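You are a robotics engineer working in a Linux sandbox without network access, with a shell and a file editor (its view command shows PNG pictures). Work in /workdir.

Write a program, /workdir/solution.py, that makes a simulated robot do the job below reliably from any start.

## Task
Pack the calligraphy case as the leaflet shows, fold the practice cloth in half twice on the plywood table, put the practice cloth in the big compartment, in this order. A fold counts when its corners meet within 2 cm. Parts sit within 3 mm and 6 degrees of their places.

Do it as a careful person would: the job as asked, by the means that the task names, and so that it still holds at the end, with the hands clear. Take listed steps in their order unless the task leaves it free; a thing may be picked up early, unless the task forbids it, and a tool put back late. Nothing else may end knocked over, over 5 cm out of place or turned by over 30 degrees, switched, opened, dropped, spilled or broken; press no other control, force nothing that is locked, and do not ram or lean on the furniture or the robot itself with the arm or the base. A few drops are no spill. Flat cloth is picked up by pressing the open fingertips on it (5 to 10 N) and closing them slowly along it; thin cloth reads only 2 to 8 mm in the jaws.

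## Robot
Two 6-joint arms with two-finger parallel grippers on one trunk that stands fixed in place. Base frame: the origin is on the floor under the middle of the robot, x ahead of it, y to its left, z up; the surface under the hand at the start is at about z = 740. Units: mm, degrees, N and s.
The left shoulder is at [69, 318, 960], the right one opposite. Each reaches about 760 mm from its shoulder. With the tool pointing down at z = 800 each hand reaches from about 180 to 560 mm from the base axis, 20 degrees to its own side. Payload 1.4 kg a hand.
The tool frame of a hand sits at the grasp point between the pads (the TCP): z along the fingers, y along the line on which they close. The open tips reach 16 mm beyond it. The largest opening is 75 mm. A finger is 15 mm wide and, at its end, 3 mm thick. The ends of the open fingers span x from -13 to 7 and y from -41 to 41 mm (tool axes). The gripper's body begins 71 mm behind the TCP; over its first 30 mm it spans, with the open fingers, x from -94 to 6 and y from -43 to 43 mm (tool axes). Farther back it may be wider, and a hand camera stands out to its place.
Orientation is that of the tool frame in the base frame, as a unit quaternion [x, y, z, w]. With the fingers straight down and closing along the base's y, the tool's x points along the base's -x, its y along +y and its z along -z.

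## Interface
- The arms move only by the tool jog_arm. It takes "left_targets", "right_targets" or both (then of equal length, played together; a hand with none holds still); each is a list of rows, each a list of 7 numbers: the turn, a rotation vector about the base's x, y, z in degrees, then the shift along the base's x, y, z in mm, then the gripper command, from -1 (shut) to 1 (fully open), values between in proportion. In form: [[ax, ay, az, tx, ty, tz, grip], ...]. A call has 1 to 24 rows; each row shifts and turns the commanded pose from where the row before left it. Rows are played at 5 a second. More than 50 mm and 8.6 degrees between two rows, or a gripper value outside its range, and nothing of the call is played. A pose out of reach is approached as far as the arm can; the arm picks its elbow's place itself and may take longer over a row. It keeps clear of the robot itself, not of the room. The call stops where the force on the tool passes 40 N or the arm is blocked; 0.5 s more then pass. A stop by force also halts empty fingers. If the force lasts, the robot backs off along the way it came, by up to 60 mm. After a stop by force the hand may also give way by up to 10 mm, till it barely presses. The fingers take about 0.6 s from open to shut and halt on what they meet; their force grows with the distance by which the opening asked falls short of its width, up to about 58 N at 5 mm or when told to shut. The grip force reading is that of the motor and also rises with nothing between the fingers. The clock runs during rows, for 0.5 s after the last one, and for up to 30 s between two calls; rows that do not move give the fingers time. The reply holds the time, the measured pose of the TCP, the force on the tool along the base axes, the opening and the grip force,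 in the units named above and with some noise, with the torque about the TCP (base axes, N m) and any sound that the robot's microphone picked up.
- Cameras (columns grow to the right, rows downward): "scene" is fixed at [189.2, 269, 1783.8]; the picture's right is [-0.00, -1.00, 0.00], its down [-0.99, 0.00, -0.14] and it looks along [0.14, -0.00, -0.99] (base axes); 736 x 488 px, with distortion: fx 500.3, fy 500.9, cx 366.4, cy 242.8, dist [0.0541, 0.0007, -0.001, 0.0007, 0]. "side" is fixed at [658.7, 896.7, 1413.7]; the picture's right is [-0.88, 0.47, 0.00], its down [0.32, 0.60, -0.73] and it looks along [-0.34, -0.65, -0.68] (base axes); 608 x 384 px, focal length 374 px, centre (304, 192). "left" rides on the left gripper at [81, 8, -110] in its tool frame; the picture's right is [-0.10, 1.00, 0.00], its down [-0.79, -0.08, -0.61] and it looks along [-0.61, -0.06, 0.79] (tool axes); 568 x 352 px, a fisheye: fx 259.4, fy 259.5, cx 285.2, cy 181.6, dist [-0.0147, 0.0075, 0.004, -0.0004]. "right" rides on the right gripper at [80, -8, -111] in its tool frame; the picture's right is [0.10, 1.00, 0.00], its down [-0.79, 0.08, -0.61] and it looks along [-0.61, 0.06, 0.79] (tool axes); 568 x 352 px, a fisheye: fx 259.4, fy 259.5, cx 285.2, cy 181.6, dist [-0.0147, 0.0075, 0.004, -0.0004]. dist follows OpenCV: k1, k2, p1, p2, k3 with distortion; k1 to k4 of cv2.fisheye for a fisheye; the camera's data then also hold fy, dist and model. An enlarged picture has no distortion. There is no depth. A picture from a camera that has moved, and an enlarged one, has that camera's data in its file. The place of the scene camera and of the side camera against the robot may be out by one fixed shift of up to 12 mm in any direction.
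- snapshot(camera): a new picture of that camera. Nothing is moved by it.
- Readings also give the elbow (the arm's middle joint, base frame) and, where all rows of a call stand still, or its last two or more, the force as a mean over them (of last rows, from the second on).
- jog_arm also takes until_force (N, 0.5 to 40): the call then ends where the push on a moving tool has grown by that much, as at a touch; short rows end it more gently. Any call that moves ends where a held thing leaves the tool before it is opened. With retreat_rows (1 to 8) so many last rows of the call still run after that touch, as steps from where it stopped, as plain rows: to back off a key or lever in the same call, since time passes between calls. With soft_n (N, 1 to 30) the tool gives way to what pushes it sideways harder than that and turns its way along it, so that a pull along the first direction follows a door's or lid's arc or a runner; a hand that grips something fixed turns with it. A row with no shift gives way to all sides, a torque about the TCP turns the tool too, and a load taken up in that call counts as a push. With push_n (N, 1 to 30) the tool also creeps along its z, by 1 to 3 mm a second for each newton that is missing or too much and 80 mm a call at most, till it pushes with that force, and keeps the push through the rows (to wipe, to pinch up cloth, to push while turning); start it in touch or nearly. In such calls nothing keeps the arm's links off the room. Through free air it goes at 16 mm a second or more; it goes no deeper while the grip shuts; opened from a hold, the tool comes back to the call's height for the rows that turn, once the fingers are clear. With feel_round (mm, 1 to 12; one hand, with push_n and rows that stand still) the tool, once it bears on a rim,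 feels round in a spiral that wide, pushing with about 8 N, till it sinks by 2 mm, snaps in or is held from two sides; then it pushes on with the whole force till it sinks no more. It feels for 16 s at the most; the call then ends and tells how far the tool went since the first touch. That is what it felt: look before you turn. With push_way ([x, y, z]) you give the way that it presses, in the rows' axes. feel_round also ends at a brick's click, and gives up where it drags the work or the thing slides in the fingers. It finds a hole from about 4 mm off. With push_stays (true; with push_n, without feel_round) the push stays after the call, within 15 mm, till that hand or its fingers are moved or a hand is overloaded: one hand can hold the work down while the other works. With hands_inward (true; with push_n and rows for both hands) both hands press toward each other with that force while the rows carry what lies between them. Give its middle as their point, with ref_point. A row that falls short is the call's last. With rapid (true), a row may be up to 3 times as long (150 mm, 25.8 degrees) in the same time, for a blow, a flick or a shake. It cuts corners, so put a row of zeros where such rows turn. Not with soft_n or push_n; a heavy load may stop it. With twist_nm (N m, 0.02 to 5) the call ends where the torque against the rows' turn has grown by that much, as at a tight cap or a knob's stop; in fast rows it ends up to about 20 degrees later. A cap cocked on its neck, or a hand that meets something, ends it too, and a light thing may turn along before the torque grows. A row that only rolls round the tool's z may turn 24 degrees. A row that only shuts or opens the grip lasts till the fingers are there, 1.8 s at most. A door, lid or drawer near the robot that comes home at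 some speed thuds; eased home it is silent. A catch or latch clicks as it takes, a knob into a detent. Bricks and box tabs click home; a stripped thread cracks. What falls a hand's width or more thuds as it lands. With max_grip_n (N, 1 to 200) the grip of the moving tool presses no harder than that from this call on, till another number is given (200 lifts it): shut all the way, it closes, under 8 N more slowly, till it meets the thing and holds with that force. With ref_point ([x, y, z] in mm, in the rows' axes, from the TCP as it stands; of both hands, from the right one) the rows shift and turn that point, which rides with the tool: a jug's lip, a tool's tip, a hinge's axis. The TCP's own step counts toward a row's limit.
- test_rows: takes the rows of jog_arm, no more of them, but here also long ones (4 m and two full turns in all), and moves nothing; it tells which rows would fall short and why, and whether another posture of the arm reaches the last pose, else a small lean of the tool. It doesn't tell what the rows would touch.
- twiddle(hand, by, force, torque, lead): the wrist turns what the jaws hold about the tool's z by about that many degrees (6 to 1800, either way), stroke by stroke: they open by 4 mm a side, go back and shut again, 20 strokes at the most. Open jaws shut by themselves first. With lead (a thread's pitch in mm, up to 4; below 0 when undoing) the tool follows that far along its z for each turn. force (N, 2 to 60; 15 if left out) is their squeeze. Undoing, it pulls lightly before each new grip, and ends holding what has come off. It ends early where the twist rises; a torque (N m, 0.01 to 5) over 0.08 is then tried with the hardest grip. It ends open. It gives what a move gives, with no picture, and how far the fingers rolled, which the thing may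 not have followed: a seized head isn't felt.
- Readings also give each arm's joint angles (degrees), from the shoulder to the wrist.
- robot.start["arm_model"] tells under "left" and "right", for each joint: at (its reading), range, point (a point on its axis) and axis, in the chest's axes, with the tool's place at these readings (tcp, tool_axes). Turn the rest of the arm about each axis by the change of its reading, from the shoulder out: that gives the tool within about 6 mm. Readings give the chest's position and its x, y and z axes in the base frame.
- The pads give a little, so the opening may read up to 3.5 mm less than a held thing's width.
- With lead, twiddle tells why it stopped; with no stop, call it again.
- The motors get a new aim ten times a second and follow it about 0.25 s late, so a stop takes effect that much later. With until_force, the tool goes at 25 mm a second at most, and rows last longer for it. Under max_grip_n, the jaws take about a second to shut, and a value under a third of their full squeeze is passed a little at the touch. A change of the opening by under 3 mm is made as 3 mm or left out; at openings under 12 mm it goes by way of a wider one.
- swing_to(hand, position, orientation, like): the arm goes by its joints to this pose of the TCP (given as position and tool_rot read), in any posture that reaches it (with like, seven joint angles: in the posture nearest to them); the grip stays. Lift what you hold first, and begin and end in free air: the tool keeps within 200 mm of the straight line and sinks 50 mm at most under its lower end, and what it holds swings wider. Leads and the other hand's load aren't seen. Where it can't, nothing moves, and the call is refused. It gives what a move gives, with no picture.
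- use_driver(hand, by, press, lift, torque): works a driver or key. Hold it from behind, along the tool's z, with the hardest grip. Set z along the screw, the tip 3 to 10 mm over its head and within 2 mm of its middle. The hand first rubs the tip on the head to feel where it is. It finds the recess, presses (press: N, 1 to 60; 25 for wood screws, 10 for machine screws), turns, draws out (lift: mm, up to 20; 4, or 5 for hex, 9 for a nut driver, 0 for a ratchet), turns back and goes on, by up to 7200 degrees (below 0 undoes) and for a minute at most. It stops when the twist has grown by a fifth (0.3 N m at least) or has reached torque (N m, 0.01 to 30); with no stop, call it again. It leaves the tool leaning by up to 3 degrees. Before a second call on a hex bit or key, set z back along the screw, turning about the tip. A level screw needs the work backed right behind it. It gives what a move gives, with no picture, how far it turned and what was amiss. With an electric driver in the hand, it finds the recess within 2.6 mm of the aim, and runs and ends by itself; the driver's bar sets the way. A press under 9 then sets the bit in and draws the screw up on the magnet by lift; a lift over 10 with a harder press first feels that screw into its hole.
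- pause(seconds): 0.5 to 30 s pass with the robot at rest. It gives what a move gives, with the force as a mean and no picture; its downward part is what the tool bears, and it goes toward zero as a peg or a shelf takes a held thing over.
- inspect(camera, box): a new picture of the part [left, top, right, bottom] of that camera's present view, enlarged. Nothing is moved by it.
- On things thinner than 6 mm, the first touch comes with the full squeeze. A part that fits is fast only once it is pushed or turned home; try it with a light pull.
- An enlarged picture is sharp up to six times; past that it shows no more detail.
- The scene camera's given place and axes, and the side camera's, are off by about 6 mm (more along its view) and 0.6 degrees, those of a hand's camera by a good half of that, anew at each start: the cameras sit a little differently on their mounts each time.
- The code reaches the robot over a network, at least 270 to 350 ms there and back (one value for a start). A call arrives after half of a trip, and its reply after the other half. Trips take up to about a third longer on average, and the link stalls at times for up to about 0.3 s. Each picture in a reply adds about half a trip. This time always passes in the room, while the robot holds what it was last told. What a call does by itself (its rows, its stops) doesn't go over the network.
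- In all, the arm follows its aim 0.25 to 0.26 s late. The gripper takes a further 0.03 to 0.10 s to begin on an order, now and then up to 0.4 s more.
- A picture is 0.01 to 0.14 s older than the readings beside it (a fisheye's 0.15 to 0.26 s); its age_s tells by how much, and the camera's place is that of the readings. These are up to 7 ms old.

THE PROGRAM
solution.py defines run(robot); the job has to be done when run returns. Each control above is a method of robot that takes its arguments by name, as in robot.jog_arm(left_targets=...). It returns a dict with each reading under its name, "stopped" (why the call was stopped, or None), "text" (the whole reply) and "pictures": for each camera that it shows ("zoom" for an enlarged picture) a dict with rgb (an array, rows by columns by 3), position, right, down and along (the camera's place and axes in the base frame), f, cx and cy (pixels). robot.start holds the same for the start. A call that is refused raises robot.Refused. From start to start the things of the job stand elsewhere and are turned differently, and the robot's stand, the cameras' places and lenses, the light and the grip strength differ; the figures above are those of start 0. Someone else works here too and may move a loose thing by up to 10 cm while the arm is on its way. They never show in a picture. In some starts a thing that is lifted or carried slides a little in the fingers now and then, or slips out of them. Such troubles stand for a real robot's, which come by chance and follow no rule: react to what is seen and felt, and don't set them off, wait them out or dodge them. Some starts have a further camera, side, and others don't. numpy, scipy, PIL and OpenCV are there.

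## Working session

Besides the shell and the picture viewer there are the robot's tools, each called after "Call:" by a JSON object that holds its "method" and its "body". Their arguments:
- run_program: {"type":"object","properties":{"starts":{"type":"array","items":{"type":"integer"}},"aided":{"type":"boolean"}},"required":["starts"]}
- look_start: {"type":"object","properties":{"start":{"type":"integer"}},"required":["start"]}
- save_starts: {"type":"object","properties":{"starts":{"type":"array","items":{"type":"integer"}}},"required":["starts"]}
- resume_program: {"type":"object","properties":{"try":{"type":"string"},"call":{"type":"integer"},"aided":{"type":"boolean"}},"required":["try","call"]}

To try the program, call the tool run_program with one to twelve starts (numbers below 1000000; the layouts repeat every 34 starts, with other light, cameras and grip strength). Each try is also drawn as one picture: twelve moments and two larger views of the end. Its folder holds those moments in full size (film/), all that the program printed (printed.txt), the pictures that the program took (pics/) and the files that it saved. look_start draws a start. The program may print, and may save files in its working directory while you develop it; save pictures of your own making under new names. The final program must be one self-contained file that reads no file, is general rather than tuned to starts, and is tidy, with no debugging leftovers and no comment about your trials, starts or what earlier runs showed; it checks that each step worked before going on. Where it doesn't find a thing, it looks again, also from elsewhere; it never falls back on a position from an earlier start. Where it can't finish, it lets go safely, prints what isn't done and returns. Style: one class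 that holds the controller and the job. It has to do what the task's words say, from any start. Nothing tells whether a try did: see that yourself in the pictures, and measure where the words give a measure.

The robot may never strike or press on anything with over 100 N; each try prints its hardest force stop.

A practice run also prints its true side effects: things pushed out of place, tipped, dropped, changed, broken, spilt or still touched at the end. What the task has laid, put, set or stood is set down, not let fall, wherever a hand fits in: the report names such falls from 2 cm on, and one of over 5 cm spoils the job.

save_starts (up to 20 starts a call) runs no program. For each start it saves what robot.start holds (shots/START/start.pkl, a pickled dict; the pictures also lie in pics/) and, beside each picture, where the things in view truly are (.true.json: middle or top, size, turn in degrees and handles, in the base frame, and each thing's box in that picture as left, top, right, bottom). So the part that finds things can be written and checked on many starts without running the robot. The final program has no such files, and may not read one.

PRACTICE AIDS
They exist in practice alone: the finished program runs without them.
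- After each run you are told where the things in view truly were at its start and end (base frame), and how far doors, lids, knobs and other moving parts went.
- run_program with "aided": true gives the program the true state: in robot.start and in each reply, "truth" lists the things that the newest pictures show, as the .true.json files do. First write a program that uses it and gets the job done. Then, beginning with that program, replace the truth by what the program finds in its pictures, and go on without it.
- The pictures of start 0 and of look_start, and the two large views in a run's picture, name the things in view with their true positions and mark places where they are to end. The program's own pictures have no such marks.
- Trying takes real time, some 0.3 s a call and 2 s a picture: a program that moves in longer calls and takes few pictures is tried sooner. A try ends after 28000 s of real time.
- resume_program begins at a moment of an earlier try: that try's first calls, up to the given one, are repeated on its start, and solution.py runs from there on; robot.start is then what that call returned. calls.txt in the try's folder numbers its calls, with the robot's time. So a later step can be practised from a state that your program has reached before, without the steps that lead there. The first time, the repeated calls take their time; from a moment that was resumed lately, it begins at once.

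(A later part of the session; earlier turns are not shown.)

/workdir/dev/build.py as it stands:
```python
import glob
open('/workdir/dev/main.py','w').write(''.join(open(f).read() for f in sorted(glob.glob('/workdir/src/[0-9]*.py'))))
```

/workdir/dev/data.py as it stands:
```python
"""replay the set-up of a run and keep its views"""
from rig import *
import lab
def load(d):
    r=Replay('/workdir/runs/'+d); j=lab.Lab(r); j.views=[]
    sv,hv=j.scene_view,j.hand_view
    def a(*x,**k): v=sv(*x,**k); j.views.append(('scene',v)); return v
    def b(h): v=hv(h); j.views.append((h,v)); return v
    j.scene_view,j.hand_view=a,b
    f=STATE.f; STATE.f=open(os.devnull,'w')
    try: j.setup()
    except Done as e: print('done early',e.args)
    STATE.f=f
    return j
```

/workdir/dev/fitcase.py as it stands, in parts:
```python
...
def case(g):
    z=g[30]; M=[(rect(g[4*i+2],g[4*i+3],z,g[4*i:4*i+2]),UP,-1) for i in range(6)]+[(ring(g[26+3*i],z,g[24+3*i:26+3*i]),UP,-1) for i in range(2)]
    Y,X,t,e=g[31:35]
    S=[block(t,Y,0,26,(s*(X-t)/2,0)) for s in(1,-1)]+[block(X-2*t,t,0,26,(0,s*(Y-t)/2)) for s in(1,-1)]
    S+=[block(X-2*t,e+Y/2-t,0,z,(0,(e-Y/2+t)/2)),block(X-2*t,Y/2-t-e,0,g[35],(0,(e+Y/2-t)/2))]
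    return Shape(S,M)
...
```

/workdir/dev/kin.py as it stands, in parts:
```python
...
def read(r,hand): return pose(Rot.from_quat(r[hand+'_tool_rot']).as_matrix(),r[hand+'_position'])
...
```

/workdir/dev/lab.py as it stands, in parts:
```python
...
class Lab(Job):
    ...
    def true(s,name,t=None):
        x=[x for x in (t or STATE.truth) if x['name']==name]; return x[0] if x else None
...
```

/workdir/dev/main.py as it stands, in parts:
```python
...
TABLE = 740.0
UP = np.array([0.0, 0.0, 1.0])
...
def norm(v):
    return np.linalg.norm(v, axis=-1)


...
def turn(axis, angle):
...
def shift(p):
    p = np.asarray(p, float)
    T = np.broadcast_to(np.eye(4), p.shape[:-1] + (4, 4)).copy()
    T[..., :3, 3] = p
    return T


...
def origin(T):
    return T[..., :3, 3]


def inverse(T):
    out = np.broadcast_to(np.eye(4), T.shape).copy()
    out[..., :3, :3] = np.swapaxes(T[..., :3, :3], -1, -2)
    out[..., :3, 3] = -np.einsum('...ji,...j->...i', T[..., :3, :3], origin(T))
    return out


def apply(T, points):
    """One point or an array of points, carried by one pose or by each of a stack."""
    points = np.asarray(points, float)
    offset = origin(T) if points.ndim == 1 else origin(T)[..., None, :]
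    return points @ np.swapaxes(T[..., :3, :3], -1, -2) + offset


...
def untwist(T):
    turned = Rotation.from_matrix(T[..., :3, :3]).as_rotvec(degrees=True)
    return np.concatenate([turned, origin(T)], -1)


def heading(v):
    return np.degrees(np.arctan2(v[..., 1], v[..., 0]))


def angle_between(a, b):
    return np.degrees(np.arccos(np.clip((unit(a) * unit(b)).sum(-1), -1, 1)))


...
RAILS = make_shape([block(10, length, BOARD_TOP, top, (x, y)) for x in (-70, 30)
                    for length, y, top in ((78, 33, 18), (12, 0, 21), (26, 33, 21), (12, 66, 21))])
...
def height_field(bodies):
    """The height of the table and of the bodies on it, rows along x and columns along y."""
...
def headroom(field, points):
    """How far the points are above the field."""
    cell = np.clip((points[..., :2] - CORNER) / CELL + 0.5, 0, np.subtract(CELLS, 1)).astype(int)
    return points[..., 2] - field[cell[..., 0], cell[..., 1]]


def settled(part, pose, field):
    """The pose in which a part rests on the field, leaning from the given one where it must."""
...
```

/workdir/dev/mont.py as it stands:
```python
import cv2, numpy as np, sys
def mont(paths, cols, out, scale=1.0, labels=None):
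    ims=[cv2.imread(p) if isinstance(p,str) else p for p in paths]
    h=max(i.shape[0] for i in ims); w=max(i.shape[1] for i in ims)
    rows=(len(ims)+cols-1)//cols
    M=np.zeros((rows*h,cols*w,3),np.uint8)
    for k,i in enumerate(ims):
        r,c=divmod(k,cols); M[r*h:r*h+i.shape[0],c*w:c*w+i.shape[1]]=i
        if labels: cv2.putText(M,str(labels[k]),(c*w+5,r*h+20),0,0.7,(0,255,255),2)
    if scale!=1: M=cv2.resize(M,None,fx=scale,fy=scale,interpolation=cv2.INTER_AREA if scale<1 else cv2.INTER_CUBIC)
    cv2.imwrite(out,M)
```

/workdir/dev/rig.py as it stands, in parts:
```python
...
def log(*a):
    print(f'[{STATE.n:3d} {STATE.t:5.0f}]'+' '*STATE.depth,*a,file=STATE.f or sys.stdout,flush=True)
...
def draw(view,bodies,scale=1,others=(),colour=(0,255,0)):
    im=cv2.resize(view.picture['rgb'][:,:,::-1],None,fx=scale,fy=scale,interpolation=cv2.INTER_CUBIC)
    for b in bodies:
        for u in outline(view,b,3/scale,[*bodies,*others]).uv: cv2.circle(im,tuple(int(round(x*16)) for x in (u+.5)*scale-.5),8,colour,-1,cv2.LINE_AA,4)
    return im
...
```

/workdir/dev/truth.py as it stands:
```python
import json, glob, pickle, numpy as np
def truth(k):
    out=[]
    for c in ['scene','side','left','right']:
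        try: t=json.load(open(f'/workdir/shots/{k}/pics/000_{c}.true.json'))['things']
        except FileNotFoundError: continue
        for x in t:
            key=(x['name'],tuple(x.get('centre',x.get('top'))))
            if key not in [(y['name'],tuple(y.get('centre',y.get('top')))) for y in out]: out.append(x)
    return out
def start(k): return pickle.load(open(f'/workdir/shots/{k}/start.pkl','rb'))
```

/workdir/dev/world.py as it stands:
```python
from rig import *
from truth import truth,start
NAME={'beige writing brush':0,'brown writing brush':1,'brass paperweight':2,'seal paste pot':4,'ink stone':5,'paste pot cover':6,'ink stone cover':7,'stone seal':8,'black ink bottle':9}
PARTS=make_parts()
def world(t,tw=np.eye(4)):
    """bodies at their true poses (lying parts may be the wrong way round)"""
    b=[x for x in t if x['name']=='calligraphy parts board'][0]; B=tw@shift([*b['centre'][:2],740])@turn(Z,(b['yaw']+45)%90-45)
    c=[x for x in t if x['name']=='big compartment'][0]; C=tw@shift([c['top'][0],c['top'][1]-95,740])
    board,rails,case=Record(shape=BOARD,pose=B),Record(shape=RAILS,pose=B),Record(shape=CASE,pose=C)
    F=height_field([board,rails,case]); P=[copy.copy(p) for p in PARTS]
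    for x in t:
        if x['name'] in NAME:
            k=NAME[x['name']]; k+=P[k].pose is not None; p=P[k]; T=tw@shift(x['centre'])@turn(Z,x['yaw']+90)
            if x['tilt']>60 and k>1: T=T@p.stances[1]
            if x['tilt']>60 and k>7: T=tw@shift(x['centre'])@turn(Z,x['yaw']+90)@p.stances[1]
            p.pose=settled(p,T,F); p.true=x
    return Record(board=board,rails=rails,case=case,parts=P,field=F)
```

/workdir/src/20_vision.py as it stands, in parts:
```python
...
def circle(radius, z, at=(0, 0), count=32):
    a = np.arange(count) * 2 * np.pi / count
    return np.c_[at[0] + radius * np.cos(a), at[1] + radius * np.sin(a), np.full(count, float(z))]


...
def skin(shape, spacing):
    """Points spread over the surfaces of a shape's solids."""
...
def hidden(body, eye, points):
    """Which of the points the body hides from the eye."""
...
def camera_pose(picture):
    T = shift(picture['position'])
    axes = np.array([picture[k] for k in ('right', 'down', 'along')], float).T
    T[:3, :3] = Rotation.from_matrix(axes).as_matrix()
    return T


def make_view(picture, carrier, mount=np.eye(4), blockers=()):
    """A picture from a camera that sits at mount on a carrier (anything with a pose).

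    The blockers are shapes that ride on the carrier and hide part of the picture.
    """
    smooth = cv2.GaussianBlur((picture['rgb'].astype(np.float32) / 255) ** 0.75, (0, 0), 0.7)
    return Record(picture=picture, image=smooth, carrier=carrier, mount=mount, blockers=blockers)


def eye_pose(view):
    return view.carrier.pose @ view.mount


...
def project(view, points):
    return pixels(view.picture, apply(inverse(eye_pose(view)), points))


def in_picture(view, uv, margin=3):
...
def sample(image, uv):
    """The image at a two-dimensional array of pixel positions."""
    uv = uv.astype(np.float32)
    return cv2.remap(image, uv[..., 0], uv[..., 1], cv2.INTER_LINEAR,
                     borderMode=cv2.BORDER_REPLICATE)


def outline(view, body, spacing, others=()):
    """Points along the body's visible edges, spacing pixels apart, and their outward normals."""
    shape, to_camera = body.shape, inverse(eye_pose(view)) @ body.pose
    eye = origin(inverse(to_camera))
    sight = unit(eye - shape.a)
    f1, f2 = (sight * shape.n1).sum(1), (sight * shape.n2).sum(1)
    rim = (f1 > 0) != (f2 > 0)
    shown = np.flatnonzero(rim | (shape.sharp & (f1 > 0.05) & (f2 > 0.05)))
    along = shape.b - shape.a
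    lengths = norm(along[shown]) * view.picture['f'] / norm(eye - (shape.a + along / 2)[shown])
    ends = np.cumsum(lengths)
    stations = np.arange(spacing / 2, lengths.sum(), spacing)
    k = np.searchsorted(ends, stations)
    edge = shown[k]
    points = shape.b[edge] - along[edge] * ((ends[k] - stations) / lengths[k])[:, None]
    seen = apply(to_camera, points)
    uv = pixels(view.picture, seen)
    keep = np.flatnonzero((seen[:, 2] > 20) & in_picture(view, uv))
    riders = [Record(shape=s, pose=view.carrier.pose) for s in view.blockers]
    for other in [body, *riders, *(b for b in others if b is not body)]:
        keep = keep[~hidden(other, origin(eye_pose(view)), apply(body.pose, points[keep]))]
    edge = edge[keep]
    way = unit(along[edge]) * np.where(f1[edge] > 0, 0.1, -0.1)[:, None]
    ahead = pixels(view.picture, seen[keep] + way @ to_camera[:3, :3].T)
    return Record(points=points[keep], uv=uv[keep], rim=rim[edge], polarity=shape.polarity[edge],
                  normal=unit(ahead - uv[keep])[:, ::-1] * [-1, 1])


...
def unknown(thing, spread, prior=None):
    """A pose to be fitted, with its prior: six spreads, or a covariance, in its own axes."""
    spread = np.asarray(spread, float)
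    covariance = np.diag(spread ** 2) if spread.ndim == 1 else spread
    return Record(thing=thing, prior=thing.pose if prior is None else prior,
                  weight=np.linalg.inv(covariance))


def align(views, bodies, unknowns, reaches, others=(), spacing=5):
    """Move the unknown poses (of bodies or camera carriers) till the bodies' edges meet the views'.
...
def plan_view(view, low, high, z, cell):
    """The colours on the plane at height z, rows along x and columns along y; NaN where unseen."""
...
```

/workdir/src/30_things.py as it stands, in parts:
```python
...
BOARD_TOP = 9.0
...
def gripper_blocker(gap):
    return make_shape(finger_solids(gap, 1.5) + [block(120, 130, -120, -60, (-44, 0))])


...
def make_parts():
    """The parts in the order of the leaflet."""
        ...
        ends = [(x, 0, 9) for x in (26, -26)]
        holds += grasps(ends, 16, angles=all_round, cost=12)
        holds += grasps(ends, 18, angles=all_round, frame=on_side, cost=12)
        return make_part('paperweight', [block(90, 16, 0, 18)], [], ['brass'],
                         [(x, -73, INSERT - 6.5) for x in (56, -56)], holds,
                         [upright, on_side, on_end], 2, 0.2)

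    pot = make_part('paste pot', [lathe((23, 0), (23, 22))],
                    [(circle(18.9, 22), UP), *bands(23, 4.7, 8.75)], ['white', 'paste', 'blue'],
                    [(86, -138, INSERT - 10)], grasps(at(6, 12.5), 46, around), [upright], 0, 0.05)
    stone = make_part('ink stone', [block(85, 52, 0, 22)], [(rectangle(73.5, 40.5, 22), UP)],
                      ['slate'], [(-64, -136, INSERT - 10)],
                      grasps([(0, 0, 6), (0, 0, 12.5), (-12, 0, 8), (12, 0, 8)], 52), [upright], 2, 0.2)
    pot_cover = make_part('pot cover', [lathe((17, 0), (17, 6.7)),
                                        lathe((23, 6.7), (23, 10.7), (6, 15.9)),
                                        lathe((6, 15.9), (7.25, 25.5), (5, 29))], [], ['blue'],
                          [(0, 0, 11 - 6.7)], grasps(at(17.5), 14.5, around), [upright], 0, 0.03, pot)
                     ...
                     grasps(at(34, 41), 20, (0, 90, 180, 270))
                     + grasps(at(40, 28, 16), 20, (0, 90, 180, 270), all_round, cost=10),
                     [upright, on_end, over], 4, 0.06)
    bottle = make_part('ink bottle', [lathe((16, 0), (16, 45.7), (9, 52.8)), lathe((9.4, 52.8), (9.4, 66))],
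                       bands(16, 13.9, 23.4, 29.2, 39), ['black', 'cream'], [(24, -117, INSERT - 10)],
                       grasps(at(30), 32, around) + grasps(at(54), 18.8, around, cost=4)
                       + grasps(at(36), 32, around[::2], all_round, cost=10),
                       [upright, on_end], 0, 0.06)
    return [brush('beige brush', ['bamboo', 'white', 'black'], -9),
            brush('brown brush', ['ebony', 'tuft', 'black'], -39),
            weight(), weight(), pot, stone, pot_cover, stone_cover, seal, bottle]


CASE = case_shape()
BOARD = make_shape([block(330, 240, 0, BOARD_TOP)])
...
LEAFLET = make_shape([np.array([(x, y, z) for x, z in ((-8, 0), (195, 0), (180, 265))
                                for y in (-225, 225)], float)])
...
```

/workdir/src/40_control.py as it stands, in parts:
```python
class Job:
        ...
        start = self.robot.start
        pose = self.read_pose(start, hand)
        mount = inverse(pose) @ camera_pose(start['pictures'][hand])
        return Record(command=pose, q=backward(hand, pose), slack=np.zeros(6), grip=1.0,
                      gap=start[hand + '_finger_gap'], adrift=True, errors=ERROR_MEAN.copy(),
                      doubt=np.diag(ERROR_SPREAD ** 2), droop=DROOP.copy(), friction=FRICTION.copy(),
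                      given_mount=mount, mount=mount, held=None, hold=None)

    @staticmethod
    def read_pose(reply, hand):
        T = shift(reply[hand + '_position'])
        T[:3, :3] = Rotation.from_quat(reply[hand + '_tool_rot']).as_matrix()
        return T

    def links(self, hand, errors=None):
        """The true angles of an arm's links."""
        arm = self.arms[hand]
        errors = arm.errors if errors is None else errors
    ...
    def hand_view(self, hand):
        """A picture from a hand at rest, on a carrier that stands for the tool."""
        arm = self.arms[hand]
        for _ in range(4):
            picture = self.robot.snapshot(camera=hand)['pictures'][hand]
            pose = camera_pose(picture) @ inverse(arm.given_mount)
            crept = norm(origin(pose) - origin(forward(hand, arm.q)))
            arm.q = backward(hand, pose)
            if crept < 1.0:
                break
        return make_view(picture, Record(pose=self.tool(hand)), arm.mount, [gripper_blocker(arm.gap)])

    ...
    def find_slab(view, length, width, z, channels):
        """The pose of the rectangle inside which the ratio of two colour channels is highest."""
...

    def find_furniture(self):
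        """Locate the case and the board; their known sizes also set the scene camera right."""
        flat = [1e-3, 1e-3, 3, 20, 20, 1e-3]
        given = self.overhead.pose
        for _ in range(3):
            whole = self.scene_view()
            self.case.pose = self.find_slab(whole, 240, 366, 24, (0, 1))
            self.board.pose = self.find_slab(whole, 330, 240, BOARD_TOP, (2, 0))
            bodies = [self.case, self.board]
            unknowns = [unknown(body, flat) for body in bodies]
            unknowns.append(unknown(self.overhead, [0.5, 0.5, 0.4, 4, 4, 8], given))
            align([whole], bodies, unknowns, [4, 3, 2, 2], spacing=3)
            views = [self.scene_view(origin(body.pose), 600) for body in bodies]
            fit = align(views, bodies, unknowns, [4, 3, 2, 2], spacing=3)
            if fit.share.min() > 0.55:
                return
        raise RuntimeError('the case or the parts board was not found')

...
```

```bash
cd /workdir && cat > src/37_search.py <<'EOF'
# ------------------------------------------------------------------------------- recognising parts

# Each colour's log red over green, log blue over green and log brightness, and their spreads.
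COLOURS = {
    'plywood': ((0.17, -0.26, 0.0), (0.03, 0.04, 0.25)),
    'grey': ((0.0, 0.02, -0.08), (0.03, 0.045, 0.22)),
    'felt': ((0.73, -0.06, -0.45), (0.07, 0.04, 0.35)),
    'bamboo': ((0.19, -0.37, -0.28), (0.03, 0.04, 0.2)),
    'white': ((0.03, -0.01, 0.3), (0.03, 0.04, 0.2)),
    'ebony': ((0.21, -0.04, -0.88), (0.06, 0.04, 0.22)),
    'tuft': ((0.31, -0.35, -0.35), (0.04, 0.05, 0.2)),
    'brass': ((0.23, -0.75, -0.5), (0.08, 0.17, 0.45)),
    'paste': ((1.0, 0.01, -0.6), (0.13, 0.04, 0.25)),
    'slate': ((0.0, 0.07, -0.95), (0.04, 0.04, 0.28)),
    'blue': ((-0.24, 0.53, -0.45), (0.09, 0.13, 0.35)),
    'rosewood': ((0.36, -0.08, -0.62), (0.08, 0.05, 0.22)),
    'jade': ((-0.12, -0.21, -0.2), (0.06, 0.07, 0.35)),
    'black': ((0.01, 0.01, -1.35), (0.06, 0.06, 0.35)),
    'cream': ((0.07, -0.17, -0.1), (0.03, 0.05, 0.3)),
}


def tints(rgb):
    red, green, blue = np.moveaxis(np.log(rgb + np.float32(3)), -1, 0)
    return np.stack([red - green, blue - green, (red + green + blue) / 3], -1)


def white_point(rgb):
    """The tints of a neutral grey in this picture, judged by the plywood."""
    tint, plywood = tints(rgb[::3, ::3]).reshape(-1, 3), np.array(COLOURS['plywood'][0])
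    white = np.array([0.0, -0.04, 4.7])
    for width in (1.5, 1, 0.6):
        near = (np.abs(tint - white - plywood) < width * np.array([0.08, 0.1, 0.6])).all(1)
        if near.sum() > 50:
            white = np.median(tint[near], 0) - plywood
    return white


def likeness(rgb, white, names):
    """How likely each pixel is to have one of the named colours rather than another."""
    tint = (tints(rgb) - white).astype(np.float32)
    odds = {name: (1 + (((tint - np.float32(mean)) / np.float32(spread)) ** 2).sum(-1) / 8) ** -5
            for name, (mean, spread) in COLOURS.items()}
    return np.nan_to_num(sum(odds[name] for name in names) / (sum(odds.values()) + 1e-3))


def shadow(view, points, z):
    """Where the points appear on the plane at height z."""
    eye = origin(eye_pose(view))
    return (eye + (points - eye) * ((z - eye[2]) / (points[:, 2] - eye[2]))[:, None])[:, :2]


def cover(image, points, value):
    """Paint the convex hull of points that are given as rows and columns."""
    hull = cv2.convexHull(np.round(points[:, ::-1] * 16).astype(np.int32))
    return cv2.fillConvexPoly(image, hull, value, cv2.LINE_8, 4)


def colour_plan(part, view, low, high, z, cell, others):
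    """A plan of where the part's colours show, with the other bodies blanked."""
    plan = likeness(plan_view(view, low, high, z, cell), view.white, part.colours).astype(np.float32)
    for body in others:
        cover(plan, (shadow(view, apply(body.pose, body.shape.points), z) - low) / cell, 0)
    return plan


def colour_spots(part, view, low, high, others, count=5):
    """The places on the table where most of the part's colours show."""
    cell, z = 3.0, TABLE + 20
    size = np.sort(np.ptp(part.shape.points, axis=0))
    plan = colour_plan(part, view, low, high, z, cell, others)
    blobs = cv2.GaussianBlur(plan, (0, 0), size[1] / 4 / cell)
    blobs -= cv2.GaussianBlur(plan, (0, 0), size[1] / cell)
    spots = []
    for _ in range(count):
        row, column = np.unravel_index(blobs.argmax(), blobs.shape)
        spots.append(np.array([*(low + cell * np.array([row, column])), z]))
        cv2.circle(blobs, (int(column), int(row)), round(size[2] * 0.5 / cell), -1, -1)
    return spots


def guesses(part, view, spot, reach, cell, field, others):
    """Poses within reach of a spot at which the part's silhouette fits its colours, best first."""
    radius = norm(part.shape.points).max()
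    half = 1.3 * radius + 12
    low = spot[:2] - half - reach
    plan = colour_plan(part, view, low, spot[:2] + half + reach + cell, spot[2], cell, others)
    ring = np.ones((2 * round(4 / cell) + 1,) * 2, np.uint8)
    floor = spot[2] - headroom(field, spot)
    found = []
    for number, stance in enumerate(part.stances):
        repeats = part.symmetry if abs(stance[2, 2]) > 0.5 else 1 + (part.symmetry == 2)
        step = 4 if radius > 60 else 9
        for yaw in np.arange(0, 360 / repeats, step) if repeats else [0]:
            pose = turn(Z, yaw) @ stance
            pose = shift([*spot[:2], floor - apply(pose, part.shape.points)[:, 2].min()]) @ pose
            inside = np.zeros((int(2 * half / cell),) * 2, np.float32)
            for solid in part.shape.solids:
                cover(inside, (shadow(view, apply(pose, solid), spot[2]) - spot[:2] + half) / cell, 1)
            around = cv2.dilate(inside, ring) - inside
            score = cv2.matchTemplate(plan, inside / max(inside.sum(), 1) - around / max(around.sum(), 1),
                                      cv2.TM_CCORR)
            slide = np.array(np.unravel_index(score.argmax(), score.shape)) * cell - reach
            found.append(Record(score=score.max(), stance=number, pose=shift([*slide, 0]) @ pose))
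    return sorted(found, key=lambda guess: -guess.score)


def resting_doubt(pose, sideways, lean):
    """The covariance, in its own axes, of the pose of a thing that lies on a known support."""
    R = np.kron(np.eye(2), pose[:3, :3])
    return R.T @ np.diag(np.square([lean, lean, sideways, sideways, sideways, 0.3 + lean / 4])) @ R


def agreement(part, view, others):
    """How much of the part's visible surface has its colours in the picture."""
    points, eye = apply(part.pose, part.skin[::1 + len(part.skin) // 400]), origin(eye_pose(view))
    points = points[in_picture(view, project(view, points))]
    for body in [part, *riders(view), *others]:
        points = points[~hidden(body, eye, points)]
    if len(points) < 10:
        return 0.0
    rgb = sample(view.picture['rgb'], project(view, points)[None])
    return likeness(rgb, view.white, part.colours).mean()


def fit_resting(part, view, pose, field, others, reach):
    """Fit a part that rests on the field, from a pose that is up to reach mm off; gives a merit."""
    scale = view.picture['f'] / norm(origin(pose) - origin(eye_pose(view)))
    spacing = max(2.5, 2 * scale)
    part.pose = pose
    for reaches in (np.array([1, 0.7, 0.45]) * max(reach * scale, 4), [max(1.5 * scale, 3), 3, 2]):
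        part.pose = settled(part, shift(origin(part.pose)) @ levelled(part.pose, pose), field)
        lean = 0.7 if np.abs(part.pose[2, :3]).max() > 0.9999 else 4
        fit = align([view], [part], [unknown(part, resting_doubt(part.pose, 8, lean))], reaches, others,
                    spacing)
    return fit.share[0] * min(1, fit.count[0] / 20)


def levelled(pose, like):
    """The rotation that heads as the pose does but stands as the other one does."""
    change = pose @ inverse(like)
    return turn(Z, heading(change[:2, 0] + change[1::-1, 1] * [1, -1])) @ shift(-origin(like)) @ like


def recognise(part, view, spot, reach, field, others):
    """The part's likeliest pose within reach of a spot, and its merit."""
    ranked = guesses(part, view, spot, reach, 1.5, field, others[2:])
    tried = []
    for guess in ranked:
        rivals = [other for other in tried if other.stance == guess.stance]
        if guess.score > 0.6 * ranked[0].score and len(rivals) < 3 and all(
                norm(untwist(inverse(other.start) @ guess.pose)[:3]) > 12 for other in rivals):
            guess.start = guess.pose
            guess.merit = fit_resting(part, view, guess.pose, field, others, 4)
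            guess.pose = part.pose
            guess.colour = agreement(part, view, others)
            tried.append(guess)
    return sorted(tried, key=lambda guess: -guess.merit * (0.5 + guess.colour))


EOF
python - <<'EOF'
s=open('/workdir/src/20_vision.py').read()
s=s.replace('''def make_view(picture, carrier, mount=np.eye(4), blockers=()):
    """A picture from a camera that sits at mount on a carrier (anything with a pose).

    The blockers are shapes that ride on the carrier and hide part of the picture.
    """''','''def make_view(picture, carrier, mount=np.eye(4), white=None, blockers=()):
    """A picture from a camera that sits at mount on a carrier (anything with a pose).

    The blockers are shapes that ride on the carrier and hide part of the picture.
    """''')
s=s.replace("return Record(picture=picture, image=smooth, carrier=carrier, mount=mount, blockers=blockers)","""return Record(picture=picture, image=smooth, carrier=carrier, mount=mount, white=white,
                  blockers=blockers)


def riders(view):
    return [Record(shape=shape, pose=view.carrier.pose) for shape in view.blockers]""")
s=s.replace("""    riders = [Record(shape=s, pose=view.carrier.pose) for s in view.blockers]
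    for other in [body, *riders, *(b""","""    for other in [body, *riders(view), *(b""")
open('/workdir/src/20_vision.py','w').write(s)
s=open('/workdir/src/40_control.py').read()
s=s.replace("arm.mount, [gripper_blocker(arm.gap)])","arm.mount, None, [gripper_blocker(arm.gap)])")
open('/workdir/src/40_control.py','w').write(s)
EOF
python dev/build.py; cd dev; cat > t19.py <<'EOF'
from world import *
import data
from mont import mont
ims=[]
for d in sys.argv[1:]:
    j=data.load(d); W=world(j.robot.start['truth']+[x for x in truth(int(d.split('start')[1])%34) if x['name'] in('big compartment','calligraphy parts board')],j.tw)
    S=[v for n,v in j.views if n=='scene']; white=white_point(S[0].picture['rgb']); print(d,white)
    for v in S: v.white=white
    rails=Record(shape=RAILS,pose=j.board.pose); F=height_field([j.board,rails,j.case]); P=make_parts(); found=[]
    for n,p in enumerate(P):
        t0=time.process_time()
        spots=colour_spots(p,S[0],np.array([130.,-560]),(800,850),found); rad=norm(p.shape.points).max()
        G=sorted([guesses(p,S[0],s,rad,3,F,found)[0] for s in spots],key=lambda g:-g.score); t1=time.process_time()
        c=origin(G[0].pose); v=min(S[2:5],key=lambda v:np.abs(project(v,c)/(368,243)-1).max())
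        R=recognise(p,v,c,12,F,[j.board,j.case,*found]); p.pose=R[0].pose; found.append(p)
        q=min([w for w in W.parts if w.name==p.name and w.pose is not None],key=lambda w:norm(origin(w.pose)-origin(p.pose)))
        print(f'{p.name:12s}',np.array([g.score for g in G])[:3],'err',(origin(p.pose)-apply(j.tw,q.true['centre'])).round(1),'tilt',round(angle_between(p.pose[:3,2],UP)),q.true['tilt'],[(g.stance,round(float(g.merit),2),round(float(g.colour),2)) for g in R[:4]],round(t1-t0,1),round(time.process_time()-t1,1))
    ims+=[draw(v,P,1,[j.board]) for v in S[3:5]]
mont(ims,2,'../view/a.png',1)
EOF
python t19.py 010_start13 011_start0 010_start9
```

```text
done early (17, 'swing_to')
010_start13 [ 0.02 -0.06  4.84]Traceback (most recent call last):
  File "/workdir/dev/t19.py", line 15, in <module>
    R=recognise(p,v,c,12,F,[j.board,j.case,*found]); p.pose=R[0].pose; found.append(p)
                                                            ~^^^
IndexError: list index out of range
```

```bash
cd /workdir/dev; cat > t20.py <<'EOF'
from world import *
import data
from mont import mont
j=data.load('010_start13'); S=[v for n,v in j.views if n=='scene']; white=white_point(S[0].picture['rgb'])
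P=make_parts(); ims=[]
print(np.median(tints(plan_view(S[0],origin(j.board.pose)[:2]-100,origin(j.board.pose)[:2]+100,749,5)).reshape(-1,3),0),white)
for p in P[:3]+P[4:]:
    ims.append(cv2.cvtColor((likeness(S[0].picture['rgb'],white,p.colours)*255).astype(np.uint8),cv2.COLOR_GRAY2BGR))
mont(ims,3,'../view/a.png',0.65,[p.name for p in P[:3]+P[4:]])
EOF
python t20.py
```

```text
done early (17, 'swing_to')
[ 0.02 -0.06  4.7 ] [ 0.02 -0.06  4.84]
```

View /workdir/view/a.png

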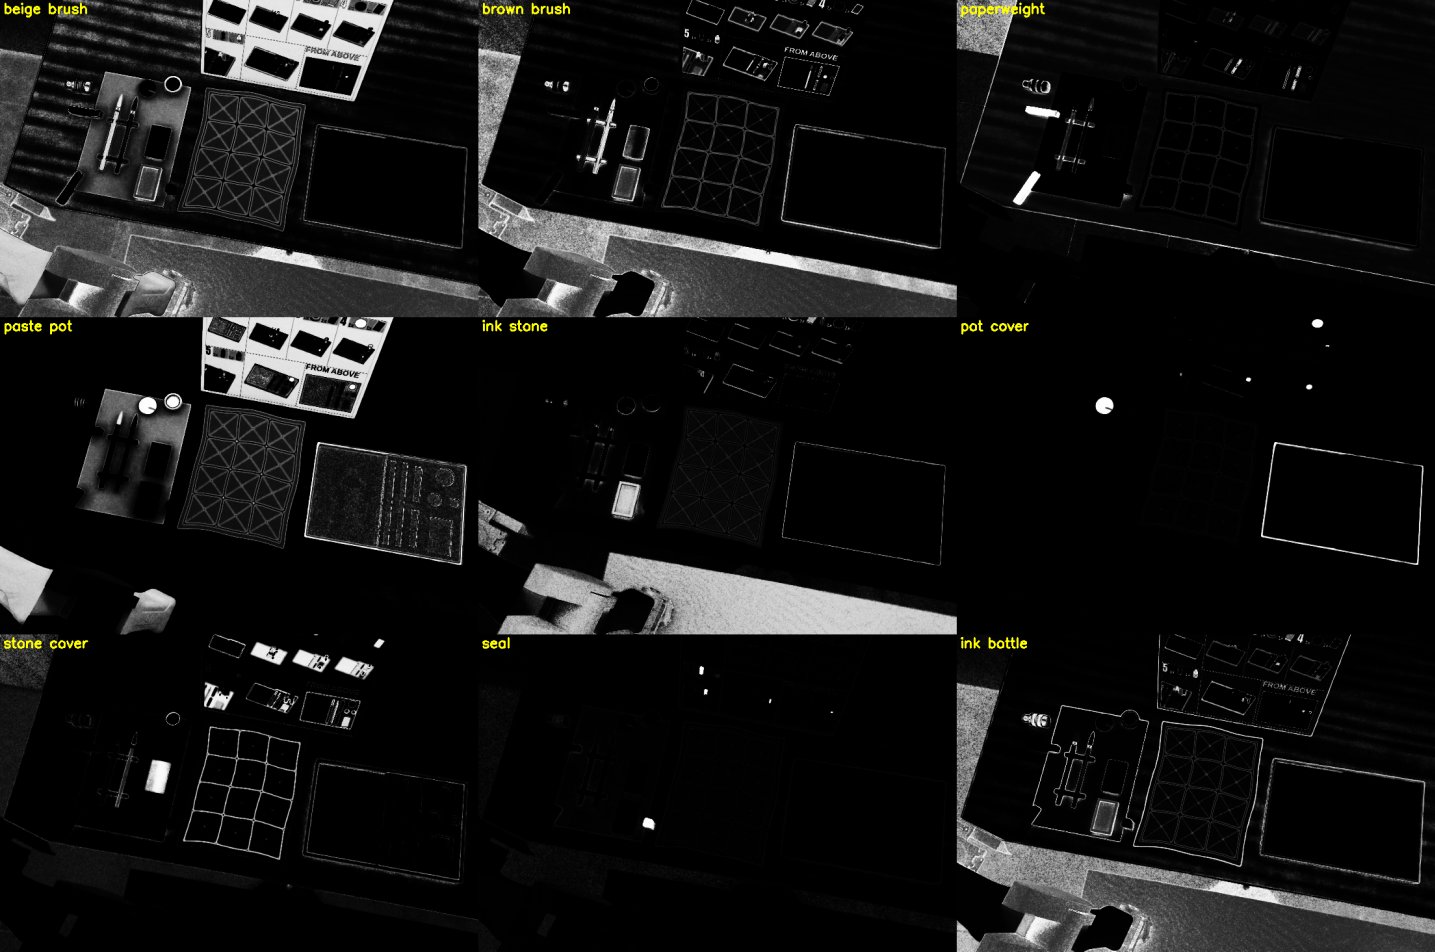

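```bash
cd /workdir && python - <<'EOF'
s=open('src/37_search.py').read()
s=s.replace('''def colour_plan(part, view, low, high, z, cell, others):
    """A plan of where the part's colours show, with the other bodies blanked."""
    plan = likeness(plan_view(view, low, high, z, cell), view.white, part.colours).astype(np.float32)
    for body in others:
        cover(plan, (shadow(view, apply(body.pose, body.shape.points), z) - low) / cell, 0)
    return plan
''','''def colour_plan(colours, view, low, high, z, cell, others):
    """A plan of where the colours show, with the other bodies blanked, but for case and board."""
    plan = likeness(plan_view(view, low, high, z, cell), view.white, colours).astype(np.float32)
    for body in others:
        if body.shape not in (CASE, BOARD, RAILS):
            cover(plan, (shadow(view, apply(body.pose, body.shape.points), z) - low) / cell, 0)
    return plan
''')
s=s.replace("if body.shape not in (CASE, BOARD, RAILS):","if not any(body.shape is shape for shape in (CASE, BOARD, RAILS)):")
s=s.replace("colour_plan(part, view, low, high, z","colour_plan(part.colours[:1], view, low, high, z")
s=s.replace("plan = colour_plan(part, view, low, spot[:2] + half + reach + cell, spot[2], cell, others)","high = spot[:2] + half + reach + cell\n    plan = colour_plan(part.colours, view, low, high, spot[2], cell, others)")
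s=s.replace("others[2:]","others").replace("most of the part's colours show","the part's main colour shows most")
s=s.replace("guess.score > 0.6 * ranked[0].score","guess.score >= ranked[0].score - 0.3")
open('src/37_search.py','w').write(s)
s=open('src/30_things.py').read()
s=s.replace("['white', 'paste', 'blue']","['paste', 'white']").replace("['bamboo', 'white', 'black']","['bamboo', 'white']").replace("['ebony', 'tuft', 'black']","['ebony', 'tuft']")
open('src/30_things.py','w').write(s)
s=open('src/40_control.py').read()
old=s[s.index("    @staticmethod\n    def find_slab"):s.index("    def find_furniture")]
s=s.replace(old,'')
s=s.replace("self.find_slab(whole, 240, 366, 24, (0, 1))","find_slab(whole, 240, 366, 24, (0, 1))").replace("self.find_slab(whole, 330, 240, BOARD_TOP, (2, 0))","find_slab(whole, 330, 240, BOARD_TOP, (2, 0))")
open('src/40_control.py','w').write(s)
s=open('src/37_search.py').read()
s=s.replace("def shadow(",'''def find_slab(view, length, width, z, channels, sides=4, low=(60, -700)):
    """The pose of the rectangle inside which the ratio of two colour channels is highest.

    With one side, only the rectangle's near side counts.
    """
    cell = 3.0
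    colour = plan_view(view, low, (860, 950), TABLE + z, cell)
    tint = cv2.GaussianBlur(np.log(colour[..., channels[0]] / colour[..., channels[1]]), (0, 0), 0.8)
    centre = (tint.shape[1] / 2, tint.shape[0] / 2)
    a, b = round(length / cell / 2), round(width / cell / 2)
    best = None
    for yaw in range(-30, 31, 2):
        spin = cv2.getRotationMatrix2D(centre, -yaw, 1)
        image = cv2.warpAffine(tint, spin, tint.shape[::-1], borderValue=np.nan)
        score = 1
        for axis, sign in ((0, 1), (0, -1), (1, 1), (1, -1))[:sides]:
            rise = sign * (np.roll(image, -1, axis) - np.roll(image, 1, axis))
            side = cv2.blur(np.nan_to_num(np.clip(rise, 0, 0.25), nan=0.04), ((2 * b, 1), (1, 2 * a))[axis])
            score = score * np.roll(side, sign * (a, b)[axis], axis)
        score[:a + 1] = score[-a - 1:] = score[:, :b] = score[:, -b:] = 0
        row, column = np.unravel_index(score.argmax(), score.shape)
        if best is None or score.max() > best[0]:
            place = cv2.invertAffineTransform(spin) @ (column, row, 1)
            best = score.max(), shift([*(low + cell * place[::-1]), TABLE]) @ turn(Z, yaw)
    return best[1]


def shadow(''')
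open('src/37_search.py','w').write(s)
EOF
python dev/build.py; cd dev; cat > t21.py <<'EOF'
from world import *
from mont import mont
ims=[]
for k in range(34):
    s=start(k); t={x['name']:x for x in truth(k)}; pic=s['pictures']['scene']; v=make_view(pic,Record(pose=camera_pose(pic)))
    c=t['calligraphy case']['centre']; L=find_slab(v,0,420,0,(2,0),1,(c[0]+90,-700))
    if 'calligraphy leaflet' in t:
        x=t['calligraphy leaflet']; T=shift([*x['centre'][:2],740])@turn(Z,x['yaw']+90)@shift([-96,0,0]); print(k,untwist(inverse(T)@L).round()[2:5])
    ims.append(draw(v,[Record(shape=LEAFLET,pose=L)]))
mont(ims,6,'../view/a.png',0.35,list(range(34)))
EOF
python t21.py
```

```text
6 [  -7. -150. -291.]
7 [  10.  -22. -269.]
9 [  -2. -113. -364.]
11 [  0. -15.  27.]
17 [   4.  -65. -323.]
18 [ -17. -160. -228.]
19 [  -7. -127. -208.]
20 [   7.  -19. -328.]
22 [ 0.  1. -9.]
23 [   5.  -74. -339.]
25 [   3.  -77. -285.]
28 [  -4. -120. -239.]
```

View /workdir/view/a.png

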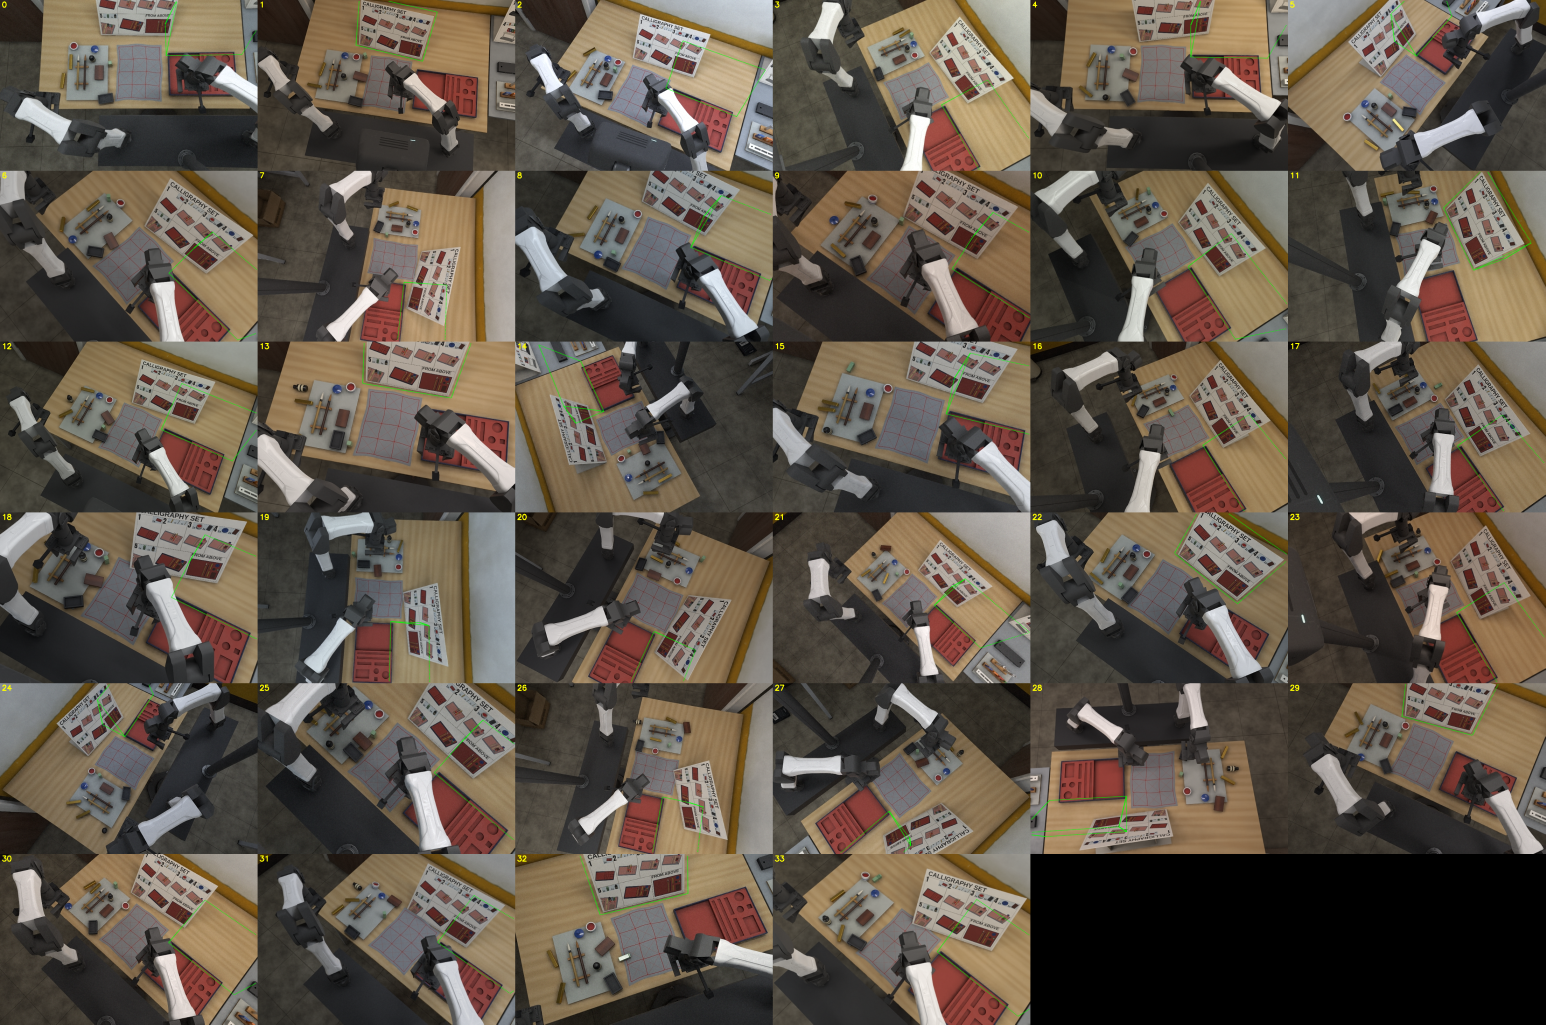

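```bash
cd /workdir && python - <<'EOF'
s=open('src/37_search.py').read()
s=s.replace('''def find_slab(view, length, width, z, channels, sides=4, low=(60, -700)):
    """The pose of the rectangle inside which the ratio of two colour channels is highest.
''','''def find_slab(view, length, width, z, weights, sides=4, low=(60, -700)):
    """The pose of the rectangle at whose sides a weighted sum of the tints rises most.
''')
s=s.replace('''    colour = plan_view(view, low, (860, 950), TABLE + z, cell)
    tint = cv2.GaussianBlur(np.log(colour[..., channels[0]] / colour[..., channels[1]]), (0, 0), 0.8)
''','''    tint = cv2.GaussianBlur(tints(plan_view(view, low, (860, 950), TABLE + z, cell)) @ weights, (0, 0), 0.8)
''')
open('src/37_search.py','w').write(s)
s=open('src/40_control.py').read()
s=s.replace("24, (0, 1))","24, (1, 0, 0))").replace("BOARD_TOP, (2, 0))","BOARD_TOP, (-1, 1, 0))")
open('src/40_control.py','w').write(s)
EOF
python dev/build.py; cd dev; sed -i 's/(2,0),1,(c\[0\]+90,-700))/(-0.5,0.5,0.5),1,(c[0]+142,-700))/' t21.py; python t21.py
```

```text
6 [-1. -3. -6.]
7 [ 4. 60. 14.]
9 [ 0. -6. -6.]
11 [  0. -14.  28.]
17 [ 0.  1. -3.]
18 [  5. 107.   1.]
19 [ -1.  -5. -58.]
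20 [ 3. 76.  9.]
22 [ 0.  1. -9.]
23 [ 1. 11. 17.]
25 [ 1. 10.  8.]
28 [ 2. 95. -2.]
```

View /workdir/view/a.png

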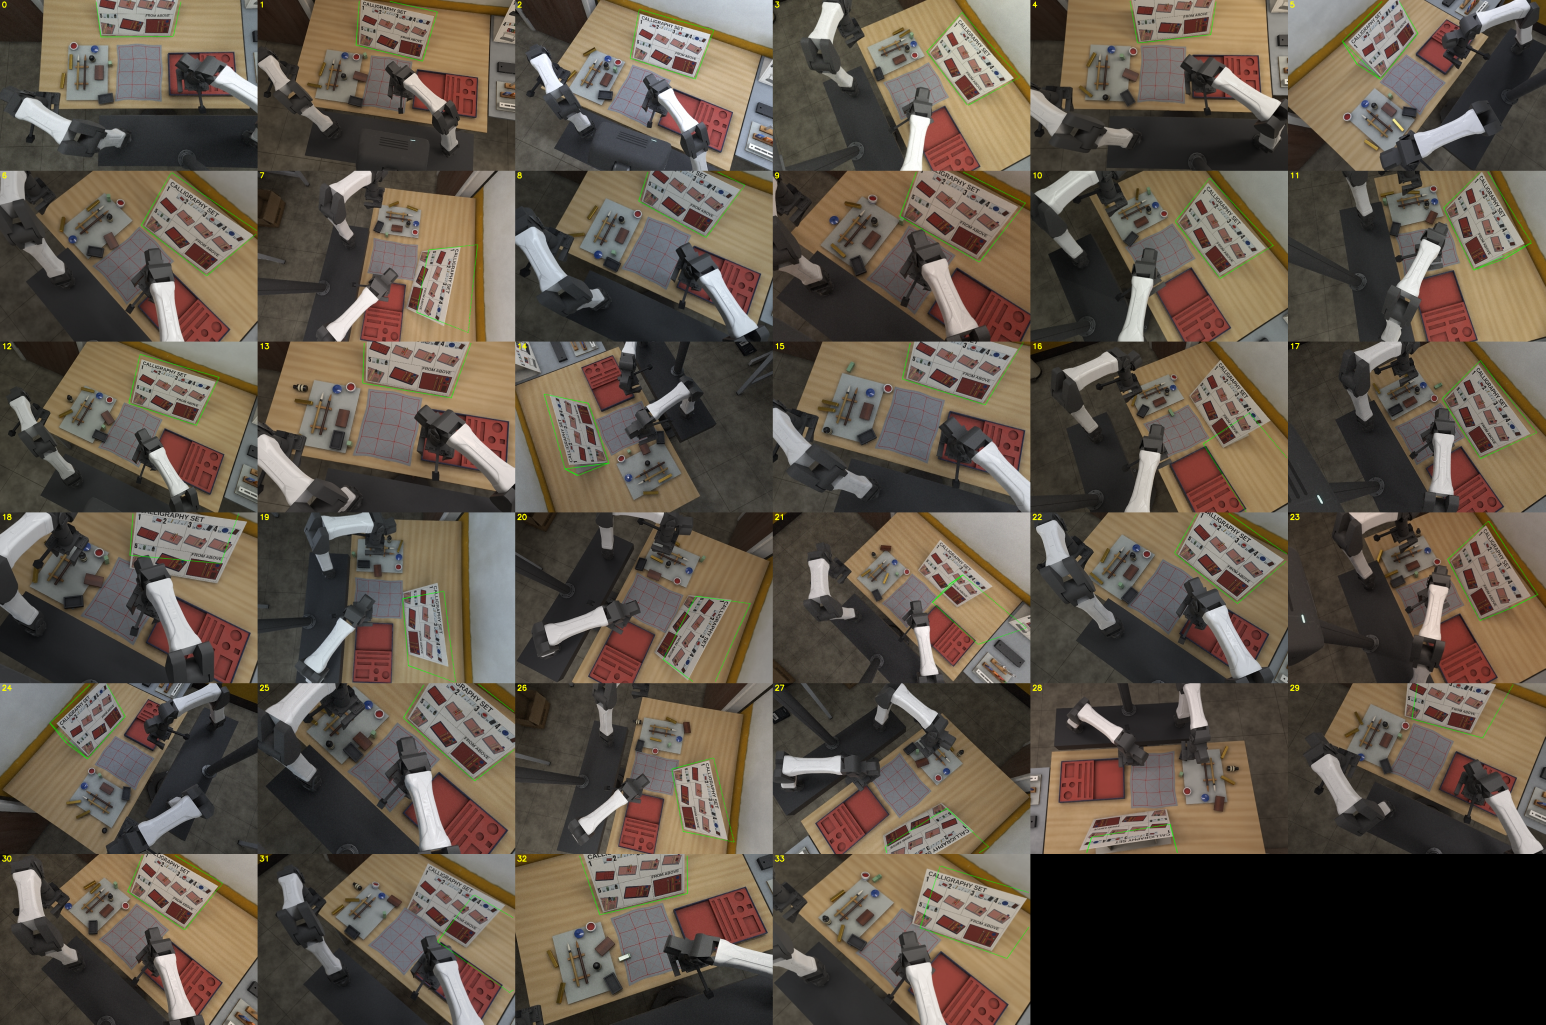

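```bash
cd /workdir && python - <<'EOF'
s=open('src/37_search.py').read()
old=s[s.index("def find_slab("):s.index("    centre = (tint.shape[1]")]
s=s.replace(old,'''def find_slab(view, length, width, z, trait, sides=4, low=(60, -700), high=(860, 950)):
    """The pose of the rectangle at whose sides a trait of the colours rises most, going inward.

    With one side, only the rectangle's near side counts.
    """
    cell = 3.0
    tint = cv2.GaussianBlur(trait(plan_view(view, low, high, TABLE + z, cell)), (0, 0), 0.8)
''')
s=s.replace("def shadow(",'''def find_leaflet(view, case):
    """The pose of the leaflet's foot, where the plywood meets white paper behind the case."""
    def paper(rgb):
        return (likeness(rgb, view.white, ['white', 'grey']) - likeness(rgb, view.white, ['plywood'])) / 6

    x, y = origin(case.pose)[:2]
    return find_slab(view, 0, 420, 0, paper, 1, (x + 135, y - 300), (x + 340, y + 900))


def shadow(''')
open('src/37_search.py','w').write(s)
s=open('src/40_control.py').read()
s=s.replace("24, (1, 0, 0))","24, lambda rgb: tints(rgb)[..., 0])").replace("BOARD_TOP, (-1, 1, 0))","BOARD_TOP, lambda rgb: tints(rgb) @ (-1, 1, 0))")
open('src/40_control.py','w').write(s)
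EOF
python dev/build.py; cd dev; sed -i 's/L=find_slab.*$/v.white=white_point(pic["rgb"]); L=find_leaflet(v,Record(pose=shift(c)))/' t21.py; python t21.py
```

```text
6 [-1. -6. -5.]
7 [  0. -10.  11.]
9 [ 0. -8. -6.]
11 [  0. -15.  26.]
17 [ 0.  2. -5.]
18 [   1.   11. -195.]
19 [ -1.  -7. -52.]
20 [ 1. 13.  6.]
22 [  0.   2. -11.]
23 [ 1.  9. 12.]
25 [-1.  7. 12.]
28 [ 0. -8.  7.]
```

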